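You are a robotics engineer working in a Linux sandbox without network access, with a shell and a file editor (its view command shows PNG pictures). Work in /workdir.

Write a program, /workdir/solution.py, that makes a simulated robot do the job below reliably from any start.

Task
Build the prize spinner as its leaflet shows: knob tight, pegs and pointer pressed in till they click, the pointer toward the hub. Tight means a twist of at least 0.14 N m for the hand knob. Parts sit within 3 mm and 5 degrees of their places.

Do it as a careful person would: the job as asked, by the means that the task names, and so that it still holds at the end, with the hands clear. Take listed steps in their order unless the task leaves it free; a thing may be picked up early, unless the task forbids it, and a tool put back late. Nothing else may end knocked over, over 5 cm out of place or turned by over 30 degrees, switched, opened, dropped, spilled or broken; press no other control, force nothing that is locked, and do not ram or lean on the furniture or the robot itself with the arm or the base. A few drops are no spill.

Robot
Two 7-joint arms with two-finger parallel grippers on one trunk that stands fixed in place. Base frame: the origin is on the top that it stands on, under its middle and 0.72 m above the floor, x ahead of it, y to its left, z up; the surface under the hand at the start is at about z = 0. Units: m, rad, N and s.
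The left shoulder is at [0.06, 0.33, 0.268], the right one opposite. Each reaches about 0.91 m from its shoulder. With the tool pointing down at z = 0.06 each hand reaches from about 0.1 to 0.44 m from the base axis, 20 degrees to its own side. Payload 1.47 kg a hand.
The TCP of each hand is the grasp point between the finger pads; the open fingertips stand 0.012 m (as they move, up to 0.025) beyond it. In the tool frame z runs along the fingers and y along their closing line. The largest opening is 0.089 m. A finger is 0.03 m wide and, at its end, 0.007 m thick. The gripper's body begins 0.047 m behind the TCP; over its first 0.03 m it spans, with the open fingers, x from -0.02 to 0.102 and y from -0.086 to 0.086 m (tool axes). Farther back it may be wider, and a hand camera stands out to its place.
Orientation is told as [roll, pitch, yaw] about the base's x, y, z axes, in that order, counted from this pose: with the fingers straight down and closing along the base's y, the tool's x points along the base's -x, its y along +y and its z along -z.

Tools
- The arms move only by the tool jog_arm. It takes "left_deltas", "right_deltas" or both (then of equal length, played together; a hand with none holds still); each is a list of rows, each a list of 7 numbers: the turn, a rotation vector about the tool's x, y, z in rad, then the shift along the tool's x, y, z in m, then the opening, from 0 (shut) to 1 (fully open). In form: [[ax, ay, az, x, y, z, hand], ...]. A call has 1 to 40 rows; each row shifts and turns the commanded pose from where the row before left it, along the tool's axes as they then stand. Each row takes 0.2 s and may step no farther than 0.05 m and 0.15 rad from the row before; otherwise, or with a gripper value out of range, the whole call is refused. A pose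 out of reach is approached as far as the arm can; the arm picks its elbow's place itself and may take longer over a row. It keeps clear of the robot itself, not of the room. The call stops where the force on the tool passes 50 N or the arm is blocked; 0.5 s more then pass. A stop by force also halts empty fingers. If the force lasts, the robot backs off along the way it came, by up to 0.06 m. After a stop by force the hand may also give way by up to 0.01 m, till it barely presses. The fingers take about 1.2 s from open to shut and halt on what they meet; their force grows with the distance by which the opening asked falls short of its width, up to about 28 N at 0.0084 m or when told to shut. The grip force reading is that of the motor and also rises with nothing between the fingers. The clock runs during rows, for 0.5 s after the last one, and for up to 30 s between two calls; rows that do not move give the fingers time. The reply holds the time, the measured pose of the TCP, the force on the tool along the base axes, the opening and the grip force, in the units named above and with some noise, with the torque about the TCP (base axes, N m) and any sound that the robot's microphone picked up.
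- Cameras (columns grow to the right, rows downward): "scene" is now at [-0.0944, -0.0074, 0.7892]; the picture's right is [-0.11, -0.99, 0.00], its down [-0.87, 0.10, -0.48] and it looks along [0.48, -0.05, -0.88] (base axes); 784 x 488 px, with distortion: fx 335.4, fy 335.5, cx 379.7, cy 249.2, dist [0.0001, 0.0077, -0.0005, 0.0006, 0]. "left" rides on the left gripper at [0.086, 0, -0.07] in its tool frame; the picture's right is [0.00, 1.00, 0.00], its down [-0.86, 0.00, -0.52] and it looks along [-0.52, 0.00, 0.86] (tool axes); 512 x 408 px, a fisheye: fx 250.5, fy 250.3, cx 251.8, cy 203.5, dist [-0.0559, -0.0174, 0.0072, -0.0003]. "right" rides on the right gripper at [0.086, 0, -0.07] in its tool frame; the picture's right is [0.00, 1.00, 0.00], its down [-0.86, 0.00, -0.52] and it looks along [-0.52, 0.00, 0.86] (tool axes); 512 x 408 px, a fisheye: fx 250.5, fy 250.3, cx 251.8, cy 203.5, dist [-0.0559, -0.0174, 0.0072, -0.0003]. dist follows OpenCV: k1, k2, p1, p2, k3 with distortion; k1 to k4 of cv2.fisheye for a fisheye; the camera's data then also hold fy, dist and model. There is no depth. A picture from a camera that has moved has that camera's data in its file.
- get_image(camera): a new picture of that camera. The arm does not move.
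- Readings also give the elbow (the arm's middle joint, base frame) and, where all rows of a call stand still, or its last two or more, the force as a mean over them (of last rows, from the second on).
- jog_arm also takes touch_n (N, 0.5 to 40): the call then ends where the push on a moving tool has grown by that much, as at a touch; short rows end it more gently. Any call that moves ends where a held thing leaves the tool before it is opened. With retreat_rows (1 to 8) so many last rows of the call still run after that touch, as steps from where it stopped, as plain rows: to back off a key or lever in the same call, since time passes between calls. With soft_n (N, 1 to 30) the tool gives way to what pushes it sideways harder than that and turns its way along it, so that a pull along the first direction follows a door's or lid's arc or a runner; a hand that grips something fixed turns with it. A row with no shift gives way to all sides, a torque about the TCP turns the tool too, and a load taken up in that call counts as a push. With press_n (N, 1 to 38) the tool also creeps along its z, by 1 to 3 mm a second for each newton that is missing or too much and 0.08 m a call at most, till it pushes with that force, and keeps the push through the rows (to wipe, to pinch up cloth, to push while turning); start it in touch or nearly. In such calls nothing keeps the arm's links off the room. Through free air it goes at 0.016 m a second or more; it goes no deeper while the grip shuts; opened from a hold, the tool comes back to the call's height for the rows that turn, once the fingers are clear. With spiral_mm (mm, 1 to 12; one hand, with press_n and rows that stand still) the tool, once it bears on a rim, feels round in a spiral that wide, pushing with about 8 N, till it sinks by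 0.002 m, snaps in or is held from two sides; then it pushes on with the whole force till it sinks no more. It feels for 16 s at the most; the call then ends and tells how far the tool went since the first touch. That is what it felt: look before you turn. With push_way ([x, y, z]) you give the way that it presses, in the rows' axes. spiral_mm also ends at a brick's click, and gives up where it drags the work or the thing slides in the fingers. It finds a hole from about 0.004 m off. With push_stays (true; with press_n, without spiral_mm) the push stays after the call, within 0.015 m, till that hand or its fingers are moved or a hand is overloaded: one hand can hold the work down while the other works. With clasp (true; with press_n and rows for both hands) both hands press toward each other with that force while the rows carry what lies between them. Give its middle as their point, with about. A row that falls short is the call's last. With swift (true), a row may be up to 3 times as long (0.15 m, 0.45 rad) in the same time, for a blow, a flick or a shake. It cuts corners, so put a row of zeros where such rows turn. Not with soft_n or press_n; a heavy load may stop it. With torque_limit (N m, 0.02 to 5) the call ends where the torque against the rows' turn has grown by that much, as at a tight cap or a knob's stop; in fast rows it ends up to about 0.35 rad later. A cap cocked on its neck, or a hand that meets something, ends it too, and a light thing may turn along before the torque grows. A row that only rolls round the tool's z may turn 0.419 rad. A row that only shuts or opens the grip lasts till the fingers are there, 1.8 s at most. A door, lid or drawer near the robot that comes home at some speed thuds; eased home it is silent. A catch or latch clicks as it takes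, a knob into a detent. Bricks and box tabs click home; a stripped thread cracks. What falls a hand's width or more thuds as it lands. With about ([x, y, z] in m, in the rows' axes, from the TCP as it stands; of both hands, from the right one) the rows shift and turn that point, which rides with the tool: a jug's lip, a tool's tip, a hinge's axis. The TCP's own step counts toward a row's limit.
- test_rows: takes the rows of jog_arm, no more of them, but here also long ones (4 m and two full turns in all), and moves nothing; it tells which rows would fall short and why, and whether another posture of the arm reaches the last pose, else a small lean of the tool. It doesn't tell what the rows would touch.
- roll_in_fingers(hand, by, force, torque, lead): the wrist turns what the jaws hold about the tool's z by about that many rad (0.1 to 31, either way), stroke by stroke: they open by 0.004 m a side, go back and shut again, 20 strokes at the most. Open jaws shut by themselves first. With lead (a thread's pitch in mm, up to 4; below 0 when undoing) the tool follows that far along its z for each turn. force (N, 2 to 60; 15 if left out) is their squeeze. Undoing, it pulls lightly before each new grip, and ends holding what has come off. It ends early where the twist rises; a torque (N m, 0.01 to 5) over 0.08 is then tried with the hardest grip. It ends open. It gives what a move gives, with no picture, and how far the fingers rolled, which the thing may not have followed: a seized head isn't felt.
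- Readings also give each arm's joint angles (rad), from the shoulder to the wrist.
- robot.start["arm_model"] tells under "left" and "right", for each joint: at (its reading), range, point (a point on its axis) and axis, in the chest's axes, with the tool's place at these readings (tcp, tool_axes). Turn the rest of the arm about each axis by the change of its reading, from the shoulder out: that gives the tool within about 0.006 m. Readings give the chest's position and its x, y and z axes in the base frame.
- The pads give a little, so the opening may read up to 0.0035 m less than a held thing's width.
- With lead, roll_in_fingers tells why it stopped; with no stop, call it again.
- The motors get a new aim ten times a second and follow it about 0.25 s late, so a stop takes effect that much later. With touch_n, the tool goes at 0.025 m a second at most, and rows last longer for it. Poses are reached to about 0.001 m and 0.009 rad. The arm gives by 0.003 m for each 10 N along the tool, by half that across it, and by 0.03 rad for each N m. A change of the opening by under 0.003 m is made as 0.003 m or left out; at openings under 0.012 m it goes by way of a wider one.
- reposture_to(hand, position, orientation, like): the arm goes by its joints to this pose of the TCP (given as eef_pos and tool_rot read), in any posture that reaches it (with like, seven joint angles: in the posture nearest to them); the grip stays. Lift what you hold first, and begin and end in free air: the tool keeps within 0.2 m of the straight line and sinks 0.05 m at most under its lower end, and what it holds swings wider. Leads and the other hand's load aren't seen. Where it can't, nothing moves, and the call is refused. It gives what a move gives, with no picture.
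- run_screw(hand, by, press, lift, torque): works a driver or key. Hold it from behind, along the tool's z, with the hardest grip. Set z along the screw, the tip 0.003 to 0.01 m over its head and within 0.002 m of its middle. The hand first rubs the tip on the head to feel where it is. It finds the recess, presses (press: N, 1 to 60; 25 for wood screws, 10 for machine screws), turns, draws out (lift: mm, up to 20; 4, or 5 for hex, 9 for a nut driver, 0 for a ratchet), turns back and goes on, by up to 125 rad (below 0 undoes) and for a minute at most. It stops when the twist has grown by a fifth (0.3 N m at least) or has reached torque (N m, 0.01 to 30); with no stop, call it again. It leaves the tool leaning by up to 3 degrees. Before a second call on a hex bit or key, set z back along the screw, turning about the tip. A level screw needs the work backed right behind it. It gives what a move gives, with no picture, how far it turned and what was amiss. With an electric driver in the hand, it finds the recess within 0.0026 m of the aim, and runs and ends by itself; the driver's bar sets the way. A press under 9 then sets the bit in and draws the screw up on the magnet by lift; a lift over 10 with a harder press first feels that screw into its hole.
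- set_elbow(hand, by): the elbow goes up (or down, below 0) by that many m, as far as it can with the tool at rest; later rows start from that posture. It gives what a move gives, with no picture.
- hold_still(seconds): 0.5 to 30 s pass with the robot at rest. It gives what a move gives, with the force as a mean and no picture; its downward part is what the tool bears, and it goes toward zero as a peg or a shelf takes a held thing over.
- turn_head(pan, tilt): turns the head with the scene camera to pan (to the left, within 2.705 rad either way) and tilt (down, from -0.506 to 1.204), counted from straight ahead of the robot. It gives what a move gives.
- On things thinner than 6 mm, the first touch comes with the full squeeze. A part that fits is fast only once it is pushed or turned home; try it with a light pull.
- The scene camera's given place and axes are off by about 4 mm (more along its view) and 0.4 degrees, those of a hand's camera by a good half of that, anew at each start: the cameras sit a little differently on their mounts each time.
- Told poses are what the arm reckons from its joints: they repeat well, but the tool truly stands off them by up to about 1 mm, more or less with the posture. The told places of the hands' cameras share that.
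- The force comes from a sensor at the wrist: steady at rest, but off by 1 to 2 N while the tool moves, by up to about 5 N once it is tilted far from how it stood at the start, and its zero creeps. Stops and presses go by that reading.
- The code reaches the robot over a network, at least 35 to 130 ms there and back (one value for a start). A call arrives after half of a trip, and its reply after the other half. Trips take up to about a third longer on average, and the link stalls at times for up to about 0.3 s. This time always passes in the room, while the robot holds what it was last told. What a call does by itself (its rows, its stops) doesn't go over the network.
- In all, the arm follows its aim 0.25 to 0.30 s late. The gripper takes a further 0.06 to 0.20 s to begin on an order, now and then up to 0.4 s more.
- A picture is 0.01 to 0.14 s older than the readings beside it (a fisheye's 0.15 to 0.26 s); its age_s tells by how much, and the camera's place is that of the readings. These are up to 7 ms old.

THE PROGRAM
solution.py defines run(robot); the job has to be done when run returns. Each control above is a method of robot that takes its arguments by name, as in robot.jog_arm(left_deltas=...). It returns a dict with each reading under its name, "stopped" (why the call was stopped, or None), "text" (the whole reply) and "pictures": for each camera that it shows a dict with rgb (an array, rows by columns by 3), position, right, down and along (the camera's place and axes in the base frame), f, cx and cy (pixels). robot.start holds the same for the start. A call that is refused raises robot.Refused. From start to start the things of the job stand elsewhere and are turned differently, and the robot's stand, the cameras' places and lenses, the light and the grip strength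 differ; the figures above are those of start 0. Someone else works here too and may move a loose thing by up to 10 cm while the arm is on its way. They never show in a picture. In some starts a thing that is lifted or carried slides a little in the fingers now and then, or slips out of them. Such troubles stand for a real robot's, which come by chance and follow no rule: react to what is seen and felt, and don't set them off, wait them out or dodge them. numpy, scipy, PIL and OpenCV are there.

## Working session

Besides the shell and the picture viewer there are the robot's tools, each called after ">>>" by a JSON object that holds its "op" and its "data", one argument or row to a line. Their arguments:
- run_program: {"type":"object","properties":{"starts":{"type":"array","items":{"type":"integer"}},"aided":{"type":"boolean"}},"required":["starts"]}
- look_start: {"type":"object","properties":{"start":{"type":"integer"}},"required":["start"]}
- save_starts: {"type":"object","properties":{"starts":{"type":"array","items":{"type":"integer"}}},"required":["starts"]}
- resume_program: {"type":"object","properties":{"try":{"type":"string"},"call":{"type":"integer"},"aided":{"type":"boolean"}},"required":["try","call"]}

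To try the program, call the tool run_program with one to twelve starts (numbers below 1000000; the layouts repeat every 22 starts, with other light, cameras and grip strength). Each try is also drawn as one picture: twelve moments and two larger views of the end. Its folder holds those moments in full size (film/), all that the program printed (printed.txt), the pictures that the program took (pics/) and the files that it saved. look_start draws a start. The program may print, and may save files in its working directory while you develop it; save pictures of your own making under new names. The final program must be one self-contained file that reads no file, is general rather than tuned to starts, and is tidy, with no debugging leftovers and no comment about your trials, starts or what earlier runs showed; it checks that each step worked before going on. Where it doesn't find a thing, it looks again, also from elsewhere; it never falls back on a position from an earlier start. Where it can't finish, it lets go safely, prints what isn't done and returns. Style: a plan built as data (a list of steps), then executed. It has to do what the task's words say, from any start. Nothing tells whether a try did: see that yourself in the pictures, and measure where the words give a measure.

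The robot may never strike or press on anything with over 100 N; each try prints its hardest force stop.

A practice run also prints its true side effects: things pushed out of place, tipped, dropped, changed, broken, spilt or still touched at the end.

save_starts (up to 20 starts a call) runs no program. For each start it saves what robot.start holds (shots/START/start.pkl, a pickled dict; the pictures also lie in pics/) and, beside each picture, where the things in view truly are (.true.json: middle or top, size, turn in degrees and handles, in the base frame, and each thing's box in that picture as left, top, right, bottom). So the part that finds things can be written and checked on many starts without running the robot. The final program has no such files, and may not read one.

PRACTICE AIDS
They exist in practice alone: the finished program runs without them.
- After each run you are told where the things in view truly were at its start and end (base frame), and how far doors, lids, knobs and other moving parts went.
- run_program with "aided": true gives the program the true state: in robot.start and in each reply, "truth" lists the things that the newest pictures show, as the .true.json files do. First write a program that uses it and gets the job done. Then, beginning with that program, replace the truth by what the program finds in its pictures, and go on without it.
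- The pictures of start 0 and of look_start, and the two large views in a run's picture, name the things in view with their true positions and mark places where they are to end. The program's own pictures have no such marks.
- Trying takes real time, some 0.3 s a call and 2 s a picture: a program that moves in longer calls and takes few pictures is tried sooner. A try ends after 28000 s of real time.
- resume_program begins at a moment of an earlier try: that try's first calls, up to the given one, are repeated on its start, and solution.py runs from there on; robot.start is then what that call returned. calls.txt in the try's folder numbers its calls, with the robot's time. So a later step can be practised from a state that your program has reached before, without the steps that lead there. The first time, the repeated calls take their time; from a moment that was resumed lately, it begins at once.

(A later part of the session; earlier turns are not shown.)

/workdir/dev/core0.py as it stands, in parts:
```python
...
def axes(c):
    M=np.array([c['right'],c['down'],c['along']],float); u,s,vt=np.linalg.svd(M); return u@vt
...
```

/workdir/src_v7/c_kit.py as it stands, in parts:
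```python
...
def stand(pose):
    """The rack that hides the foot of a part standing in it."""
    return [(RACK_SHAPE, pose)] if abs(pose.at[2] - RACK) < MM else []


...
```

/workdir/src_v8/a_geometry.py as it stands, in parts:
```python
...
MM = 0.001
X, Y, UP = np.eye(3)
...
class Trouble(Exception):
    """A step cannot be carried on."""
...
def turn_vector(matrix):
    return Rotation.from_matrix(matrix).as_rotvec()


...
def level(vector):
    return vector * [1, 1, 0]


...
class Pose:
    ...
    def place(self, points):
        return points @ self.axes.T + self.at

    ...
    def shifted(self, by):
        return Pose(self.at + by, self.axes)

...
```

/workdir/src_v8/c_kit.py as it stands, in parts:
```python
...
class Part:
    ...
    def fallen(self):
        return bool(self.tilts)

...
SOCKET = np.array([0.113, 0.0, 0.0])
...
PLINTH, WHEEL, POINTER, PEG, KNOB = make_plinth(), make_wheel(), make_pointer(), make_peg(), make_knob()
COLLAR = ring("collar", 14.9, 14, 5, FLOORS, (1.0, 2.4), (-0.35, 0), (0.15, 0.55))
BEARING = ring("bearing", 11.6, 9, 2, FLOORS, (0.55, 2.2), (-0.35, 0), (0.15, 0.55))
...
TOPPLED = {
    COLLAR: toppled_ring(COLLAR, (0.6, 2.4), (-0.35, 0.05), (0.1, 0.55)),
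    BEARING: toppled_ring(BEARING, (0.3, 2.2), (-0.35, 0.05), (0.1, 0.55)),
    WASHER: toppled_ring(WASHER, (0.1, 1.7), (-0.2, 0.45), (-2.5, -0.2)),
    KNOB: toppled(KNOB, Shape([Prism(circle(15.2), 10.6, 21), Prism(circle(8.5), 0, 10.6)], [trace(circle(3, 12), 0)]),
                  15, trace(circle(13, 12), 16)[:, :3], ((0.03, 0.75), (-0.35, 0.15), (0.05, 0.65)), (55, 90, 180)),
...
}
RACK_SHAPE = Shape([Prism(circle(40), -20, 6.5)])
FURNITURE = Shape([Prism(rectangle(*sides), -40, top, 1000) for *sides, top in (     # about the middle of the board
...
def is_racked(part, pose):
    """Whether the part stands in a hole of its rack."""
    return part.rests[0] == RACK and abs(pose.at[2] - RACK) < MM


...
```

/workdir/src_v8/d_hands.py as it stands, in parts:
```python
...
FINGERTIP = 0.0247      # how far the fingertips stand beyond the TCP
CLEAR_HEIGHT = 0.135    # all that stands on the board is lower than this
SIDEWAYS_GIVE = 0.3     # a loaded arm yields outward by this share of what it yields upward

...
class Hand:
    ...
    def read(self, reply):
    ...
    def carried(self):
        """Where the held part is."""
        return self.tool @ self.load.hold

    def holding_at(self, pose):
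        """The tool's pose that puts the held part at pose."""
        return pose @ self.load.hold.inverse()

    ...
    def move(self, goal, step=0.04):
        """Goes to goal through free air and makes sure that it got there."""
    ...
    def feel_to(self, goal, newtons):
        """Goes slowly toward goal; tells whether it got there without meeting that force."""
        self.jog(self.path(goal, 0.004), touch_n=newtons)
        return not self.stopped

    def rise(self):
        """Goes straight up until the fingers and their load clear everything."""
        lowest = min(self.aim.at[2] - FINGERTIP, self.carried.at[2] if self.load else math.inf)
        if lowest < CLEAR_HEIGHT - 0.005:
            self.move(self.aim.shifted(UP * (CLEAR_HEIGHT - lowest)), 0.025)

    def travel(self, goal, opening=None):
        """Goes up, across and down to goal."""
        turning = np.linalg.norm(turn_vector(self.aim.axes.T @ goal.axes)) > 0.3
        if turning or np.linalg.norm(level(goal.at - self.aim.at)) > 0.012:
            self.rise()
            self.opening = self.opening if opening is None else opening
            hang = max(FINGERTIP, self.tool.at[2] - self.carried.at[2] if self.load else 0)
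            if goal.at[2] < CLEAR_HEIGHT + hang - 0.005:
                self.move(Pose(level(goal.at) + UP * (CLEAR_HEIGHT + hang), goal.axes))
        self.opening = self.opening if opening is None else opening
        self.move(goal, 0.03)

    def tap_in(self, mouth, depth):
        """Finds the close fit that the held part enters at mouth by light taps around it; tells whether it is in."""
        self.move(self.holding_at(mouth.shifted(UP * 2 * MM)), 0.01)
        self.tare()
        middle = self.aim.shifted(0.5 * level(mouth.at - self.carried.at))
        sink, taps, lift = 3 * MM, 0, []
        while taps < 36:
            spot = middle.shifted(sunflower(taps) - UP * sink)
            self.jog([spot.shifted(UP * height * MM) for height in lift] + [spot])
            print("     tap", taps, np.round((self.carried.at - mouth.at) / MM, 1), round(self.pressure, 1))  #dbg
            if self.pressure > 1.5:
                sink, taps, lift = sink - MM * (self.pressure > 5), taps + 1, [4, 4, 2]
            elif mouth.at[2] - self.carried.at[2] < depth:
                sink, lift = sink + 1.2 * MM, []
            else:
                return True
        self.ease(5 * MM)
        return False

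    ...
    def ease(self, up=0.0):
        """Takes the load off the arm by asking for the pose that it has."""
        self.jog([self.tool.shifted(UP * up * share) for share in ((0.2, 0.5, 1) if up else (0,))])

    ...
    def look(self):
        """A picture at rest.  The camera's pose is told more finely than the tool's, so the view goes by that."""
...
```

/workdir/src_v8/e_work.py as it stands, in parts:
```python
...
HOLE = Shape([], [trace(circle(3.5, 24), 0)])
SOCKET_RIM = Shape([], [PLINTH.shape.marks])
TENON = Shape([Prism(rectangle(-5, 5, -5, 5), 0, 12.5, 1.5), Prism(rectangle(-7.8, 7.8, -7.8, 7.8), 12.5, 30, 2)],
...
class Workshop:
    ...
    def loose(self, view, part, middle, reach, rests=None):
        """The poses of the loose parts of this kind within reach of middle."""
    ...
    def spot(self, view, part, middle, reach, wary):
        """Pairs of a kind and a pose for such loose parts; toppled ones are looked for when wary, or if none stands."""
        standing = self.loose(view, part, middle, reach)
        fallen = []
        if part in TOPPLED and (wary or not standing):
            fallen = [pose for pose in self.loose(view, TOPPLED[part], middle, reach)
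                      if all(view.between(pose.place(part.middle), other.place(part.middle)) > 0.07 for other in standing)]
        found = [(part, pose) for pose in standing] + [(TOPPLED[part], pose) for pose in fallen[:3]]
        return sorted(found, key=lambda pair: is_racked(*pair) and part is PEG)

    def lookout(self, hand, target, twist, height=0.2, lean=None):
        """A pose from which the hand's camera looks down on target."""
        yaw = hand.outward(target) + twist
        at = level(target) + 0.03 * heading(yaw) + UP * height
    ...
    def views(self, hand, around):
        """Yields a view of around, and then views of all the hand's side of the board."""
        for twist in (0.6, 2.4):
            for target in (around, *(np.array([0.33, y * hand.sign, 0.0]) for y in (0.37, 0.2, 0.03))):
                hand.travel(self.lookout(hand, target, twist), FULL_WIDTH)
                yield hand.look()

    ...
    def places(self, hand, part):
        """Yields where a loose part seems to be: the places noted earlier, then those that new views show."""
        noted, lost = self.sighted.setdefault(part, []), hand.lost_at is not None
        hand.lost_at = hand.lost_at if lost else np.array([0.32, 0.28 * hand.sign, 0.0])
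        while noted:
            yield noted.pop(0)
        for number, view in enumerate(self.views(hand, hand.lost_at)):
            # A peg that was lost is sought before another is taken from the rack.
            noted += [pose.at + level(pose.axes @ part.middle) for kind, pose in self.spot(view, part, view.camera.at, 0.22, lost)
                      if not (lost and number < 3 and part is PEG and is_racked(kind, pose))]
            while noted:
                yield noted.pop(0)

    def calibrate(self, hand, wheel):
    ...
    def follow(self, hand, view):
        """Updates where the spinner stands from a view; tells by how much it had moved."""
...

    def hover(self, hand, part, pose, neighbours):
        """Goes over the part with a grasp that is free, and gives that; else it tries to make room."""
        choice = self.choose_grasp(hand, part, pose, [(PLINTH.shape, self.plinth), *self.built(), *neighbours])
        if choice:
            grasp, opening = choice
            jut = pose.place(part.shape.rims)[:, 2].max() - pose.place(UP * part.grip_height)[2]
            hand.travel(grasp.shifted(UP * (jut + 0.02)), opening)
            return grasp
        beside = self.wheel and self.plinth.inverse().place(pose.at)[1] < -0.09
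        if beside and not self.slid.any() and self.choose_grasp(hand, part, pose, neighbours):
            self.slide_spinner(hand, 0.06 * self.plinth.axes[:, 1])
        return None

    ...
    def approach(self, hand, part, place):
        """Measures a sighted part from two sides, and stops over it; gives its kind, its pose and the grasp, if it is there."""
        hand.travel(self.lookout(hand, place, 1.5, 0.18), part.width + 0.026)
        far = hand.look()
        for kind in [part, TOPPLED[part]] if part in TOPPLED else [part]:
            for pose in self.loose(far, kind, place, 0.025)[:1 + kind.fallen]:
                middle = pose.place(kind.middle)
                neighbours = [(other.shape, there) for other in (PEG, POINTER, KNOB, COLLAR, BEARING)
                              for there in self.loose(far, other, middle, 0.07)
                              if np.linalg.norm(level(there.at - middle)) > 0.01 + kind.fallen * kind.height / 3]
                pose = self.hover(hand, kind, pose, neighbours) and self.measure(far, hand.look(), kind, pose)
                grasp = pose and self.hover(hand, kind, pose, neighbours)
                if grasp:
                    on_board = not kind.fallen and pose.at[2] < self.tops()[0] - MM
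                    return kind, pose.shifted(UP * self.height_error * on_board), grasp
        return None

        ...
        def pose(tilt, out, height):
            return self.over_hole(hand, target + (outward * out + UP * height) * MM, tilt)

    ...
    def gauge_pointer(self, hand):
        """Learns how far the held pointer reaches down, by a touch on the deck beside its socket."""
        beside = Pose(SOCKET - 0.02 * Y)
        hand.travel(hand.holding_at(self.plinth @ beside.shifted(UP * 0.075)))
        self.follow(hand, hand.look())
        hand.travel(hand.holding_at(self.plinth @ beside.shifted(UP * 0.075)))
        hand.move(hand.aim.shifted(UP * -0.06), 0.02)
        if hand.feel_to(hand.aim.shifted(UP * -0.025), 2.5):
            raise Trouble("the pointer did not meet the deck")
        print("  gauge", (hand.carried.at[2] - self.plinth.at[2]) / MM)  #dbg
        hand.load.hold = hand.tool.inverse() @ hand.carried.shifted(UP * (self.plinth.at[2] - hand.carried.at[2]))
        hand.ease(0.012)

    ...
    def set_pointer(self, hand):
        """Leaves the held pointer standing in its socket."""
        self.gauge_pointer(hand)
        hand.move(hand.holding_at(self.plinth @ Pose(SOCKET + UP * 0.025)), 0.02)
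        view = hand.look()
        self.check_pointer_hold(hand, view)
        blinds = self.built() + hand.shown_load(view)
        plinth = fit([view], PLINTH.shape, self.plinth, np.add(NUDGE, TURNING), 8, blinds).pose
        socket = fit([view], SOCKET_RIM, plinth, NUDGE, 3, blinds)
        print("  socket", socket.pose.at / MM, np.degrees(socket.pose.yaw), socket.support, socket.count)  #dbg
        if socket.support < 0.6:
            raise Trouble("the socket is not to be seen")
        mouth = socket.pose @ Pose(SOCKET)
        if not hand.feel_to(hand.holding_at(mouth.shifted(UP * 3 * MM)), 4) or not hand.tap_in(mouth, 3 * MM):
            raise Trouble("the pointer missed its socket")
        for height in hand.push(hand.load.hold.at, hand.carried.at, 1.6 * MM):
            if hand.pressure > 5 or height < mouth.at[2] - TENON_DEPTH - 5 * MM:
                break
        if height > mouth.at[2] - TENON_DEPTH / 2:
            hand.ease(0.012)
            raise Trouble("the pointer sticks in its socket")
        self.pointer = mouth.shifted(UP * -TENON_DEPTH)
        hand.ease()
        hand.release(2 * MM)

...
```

View /workdir/runs/062_start210/film.png

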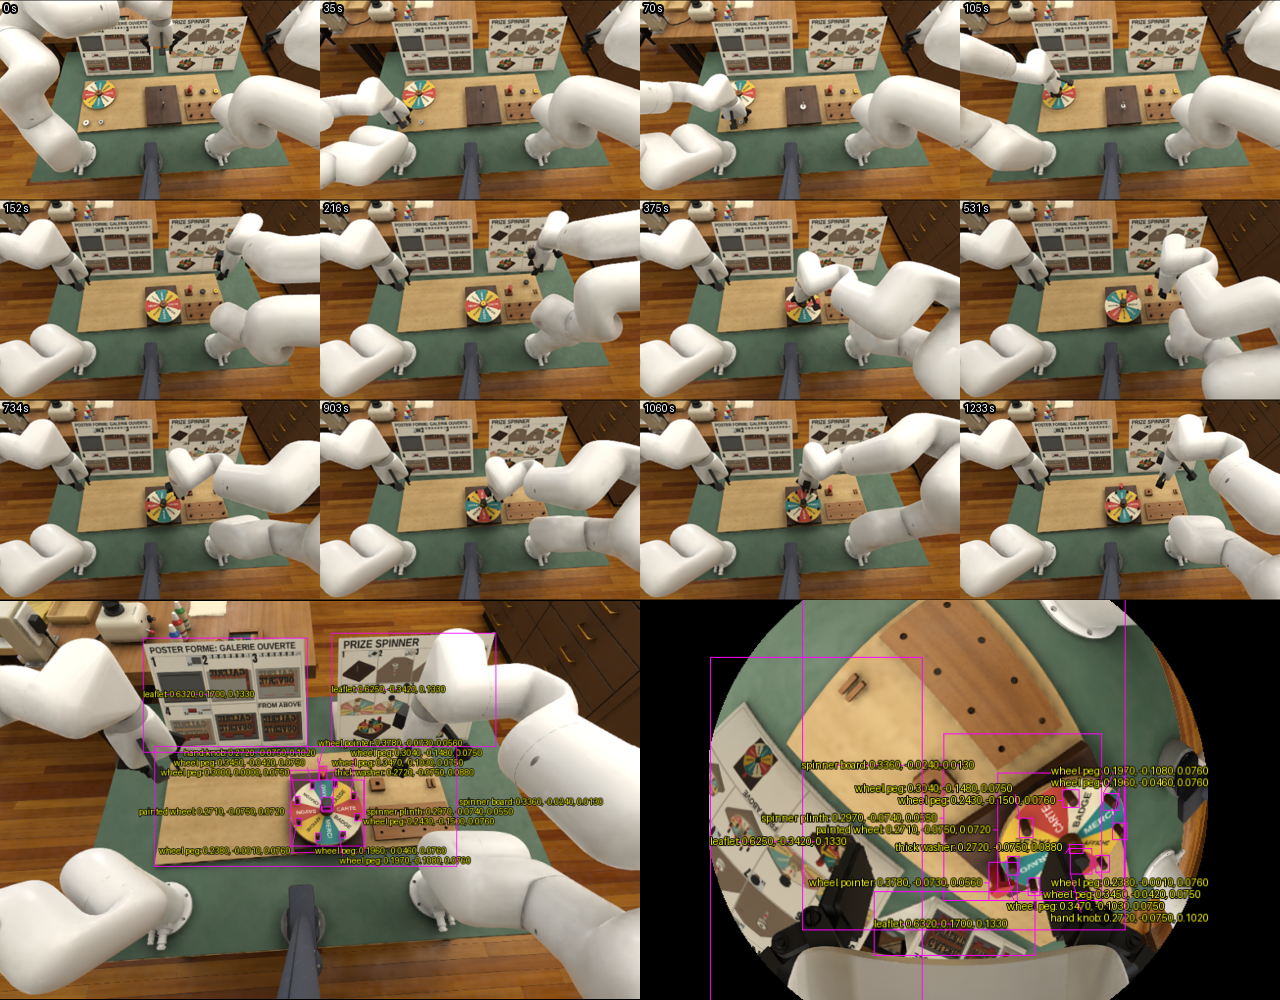

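```bash
cd /workdir && cat > dev/sub.py <<'E'
def sub(path, old, new):
    path = '/workdir/src/' + path
    s = open(path).read(); assert s.count(old) == 1, (path, old, s.count(old)); open(path, 'w').write(s.replace(old, new))
E
python3 - <<'E'
exec(open('/workdir/dev/sub.py').read())
# pointer: look with the socket off to the side
sub('e_work.py', '''        beside = Pose(SOCKET - 0.02 * Y)
        hand.travel(hand.holding_at(self.plinth @ beside.shifted(UP * 0.075)))
        self.follow(hand, hand.look())
        hand.travel(hand.holding_at(self.plinth @ beside.shifted(UP * 0.075)))
''', '''        over = Pose(BESIDE_SOCKET + UP * 0.075)
        hand.travel(hand.holding_at(self.plinth @ over))
        self.follow(hand, hand.look())
        hand.travel(hand.holding_at(self.plinth @ over))
''')
sub('e_work.py', "hand.move(hand.holding_at(self.plinth @ Pose(SOCKET + UP * 0.025)), 0.02)", "hand.move(hand.holding_at(self.plinth @ Pose(BESIDE_SOCKET + UP * 0.025)), 0.02)")
sub('e_work.py', '''        mouth = socket.pose @ Pose(SOCKET)
''', '''        mouth = socket.pose @ Pose(SOCKET)
        hand.move(hand.holding_at(mouth.shifted(UP * 0.015)), 0.01)
''')
sub('e_work.py', '''SOCKET_RIM = ''', '''BESIDE_SOCKET = SOCKET - 0.02 * Y      # where the held pointer's tenon shows against the plain deck
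SOCKET_RIM = ''')
# wary search
sub('e_work.py', '''"""Pairs of a kind and a pose for such loose parts; toppled ones are looked for when wary, or if none stands."""''', '''"""Pairs of a kind and a pose for such loose parts; toppled ones are looked for when wary."""''')
sub('e_work.py', "if part in TOPPLED and (wary or not standing):", "if wary and part in TOPPLED:")
sub('e_work.py', '''        found = [(part, pose) for pose in standing] + [(TOPPLED[part], pose) for pose in fallen[:3]]
        return sorted(found, key=lambda pair: is_racked(*pair) and part is PEG)
''', '''        found = [(part, pose) for pose in standing] + [(TOPPLED[part], pose) for pose in fallen[:3]]
        return sorted(found, key=lambda pair: self.in_peg_rack(*pair))

    def in_peg_rack(self, kind, pose):
        return kind is PEG and np.linalg.norm(level(self.board.place(RACK_HOLES) - pose.at), axis=1).min() < 0.008
''')
sub('e_work.py', '''        hand.lost_at = hand.lost_at if lost else np.array([0.32, 0.28 * hand.sign, 0.0])
        while noted:
            yield noted.pop(0)
        for number, view in enumerate(self.views(hand, hand.lost_at)):
''', '''        around = hand.lost_at if lost else np.array([0.32, 0.28 * hand.sign, 0.0])
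        while noted:
            yield noted.pop(0)
        for number, view in enumerate(self.views(hand, around)):
''')
sub('e_work.py', '''                      if not (lost and number < 3 and part is PEG and is_racked(kind, pose))]
            while noted:
                yield noted.pop(0)
''', '''                      if not (lost and number < 3 and self.in_peg_rack(kind, pose))]
            while noted:
                yield noted.pop(0)
        hand.lost_at = around
''')
sub('c_kit.py', '''RACK_SHAPE = ''', '''RACK_HOLES = np.array([[x, -195 - 58 * row, 0] for x in (-121, -61) for row in range(4)]) * MM
RACK_SHAPE = ''')
# obstacles
sub('e_work.py', '''                neighbours = [(other.shape, there) for other in (PEG, POINTER, KNOB, COLLAR, BEARING)
                              for there in self.loose(far, other, middle, 0.07)
                              if np.linalg.norm(level(there.at - middle)) > 0.01 + kind.fallen * kind.height / 3]
''', '''                neighbours = self.neighbours(far, kind, pose)
''')
sub('e_work.py', '''                middle = pose.place(kind.middle)
''', '')
sub('e_work.py', '''    def hover(self, hand, part, pose, neighbours):
''', '''    def neighbours(self, view, part, pose):
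        """The shapes and poses of the loose things around a part.  What shows in its very place is itself, unless much taller."""
        middle, own = pose.place(part.middle), 0.01 + part.fallen * part.height / 3
        return [(other.shape, there) for other in (PEG, POINTER, KNOB, COLLAR, BEARING)
                for there in self.loose(view, other, middle, 0.07)
                if np.linalg.norm(level(there.at - middle)) > own or other.height > part.height + 0.03]

    def hover(self, hand, part, pose, neighbours):
''')
sub('e_work.py', "hand.travel(grasp.shifted(UP * (jut + 0.02)), opening)", "hand.travel(grasp.shifted(UP * (jut + 0.02)), opening, gently=True)")
sub('d_hands.py', '''    def travel(self, goal, opening=None):
        """Goes up, across and down to goal."""''', '''    def travel(self, goal, opening=None, gently=False):
        """Goes up, across and down to goal; gently, it feels its way where loose parts may stand."""''')
sub('d_hands.py', '''        self.opening = self.opening if opening is None else opening
        self.move(goal, 0.03)
''', '''        self.opening = self.opening if opening is None else opening
        if gently:
            if self.aim.at[2] > LOOSE_HEIGHT + FINGERTIP > goal.at[2]:
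                self.move(Pose(level(goal.at) + UP * (LOOSE_HEIGHT + FINGERTIP), goal.axes), 0.03)
            if not self.feel_to(goal, 6):
                raise Trouble(f"the {self.side} hand met something")
        self.move(goal, 0.03)
''')
sub('d_hands.py', '''SIDEWAYS_GIVE =''', '''LOOSE_HEIGHT = 0.09     # and all loose parts are lower than this
SIDEWAYS_GIVE =''')
E
sh dev/build.sh
```

```text
1947 solution.py
```

```bash
cd /workdir && python3 - <<'E'
exec(open('/workdir/dev/sub.py').read())
s=open('/workdir/src/d_hands.py').read()
a=s.index("    def travel(self"); b=s.index("    def tap_in(")
s=s[:a]+'''    def is_over(self, goal):
        turned = np.linalg.norm(turn_vector(self.aim.axes.T @ goal.axes))
        return turned < 0.3 and np.linalg.norm(level(goal.at - self.aim.at)) < 0.012

    def travel(self, goal, opening=None):
        """Goes up, across and down to goal."""
        across = not self.is_over(goal)
        if across:
            self.rise()
        self.opening = self.opening if opening is None else opening
        height = CLEAR_HEIGHT + max(FINGERTIP, self.tool.at[2] - self.carried.at[2] if self.load else 0)
        if across and goal.at[2] < height - 0.005:
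            self.move(Pose(level(goal.at) + UP * height, goal.axes))
        self.move(goal, 0.03)

    def alight(self, goal, opening):
        """Travels to goal, feeling its way down where loose parts may stand; tells whether it met nothing."""
        height = max(goal.at[2], LOOSE_HEIGHT + FINGERTIP)
        if self.aim.at[2] > height or not self.is_over(goal):
            self.travel(Pose(level(goal.at) + UP * height, goal.axes), opening)
        self.opening = opening
        if not self.feel_to(goal, 6):
            self.ease(0.01)
            return False
        self.move(goal)
        return True

'''+s[b:]
open('/workdir/src/d_hands.py','w').write(s)
sub('e_work.py','''            hand.travel(grasp.shifted(UP * (jut + 0.02)), opening, gently=True)
            return grasp
''','''            return grasp if hand.alight(grasp.shifted(UP * (jut + 0.02)), opening) else None
''')
E
sh dev/build.sh; cat dev/topdata.py; ls runs | wc -l; du -sh runs; df -h . | tail -1
```

```text
1956 solution.py
exec(open('/workdir/dev/shop.py').read())
def shopfor(run,n):
    if glob.glob(f'/workdir/runs/{run}/state40.txt'): return mkshop(run,40)
    if run.startswith('051'): return mkshop(run,0)
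    calls=[int(l.split()[0]) for l in open(f'/workdir/runs/{run}/calls.txt') if 'get_image' in l]
    step=max(k for k in range(28) if glob.glob(f'/workdir/runs/{run}/state{k:02d}.txt') and eval(open(f'/workdir/runs/{run}/state{k:02d}.txt').read())['call']<calls[n])
    return mkshop(run,step)
PARTS={p.name:p for p in (COLLAR,BEARING,WASHER,KNOB,POINTER,PEG)}
def toppled_in(v,name):
    ring=name in('collar','bearing','washer')
    return [t for t in v.truth if t['name'].endswith(name) and 12<t['tilt']<(168 if ring else 999)]
def cases():
    out=[]
    for run in [f'051_start{k}' for k in range(8)]+['040_start0']:
        for f in sorted(glob.glob(f'/workdir/runs/{run}/look*.pkl')):
            n=int(f.split('/')[-1][4:7]); v=loadview(f)
            if v.reply[v.side+'_eef_pos'][2]<.17: continue
            for name in PARTS:
                if any(v.shows(np.array([t['centre']]))[0] and np.linalg.norm(level(v.camera.at-t['centre']))<.2 for t in toppled_in(v,name)): out.append((run,n,name))
    return out
124
8.6G	runs
/dev/vda        252G   11G   71G  13% /
```

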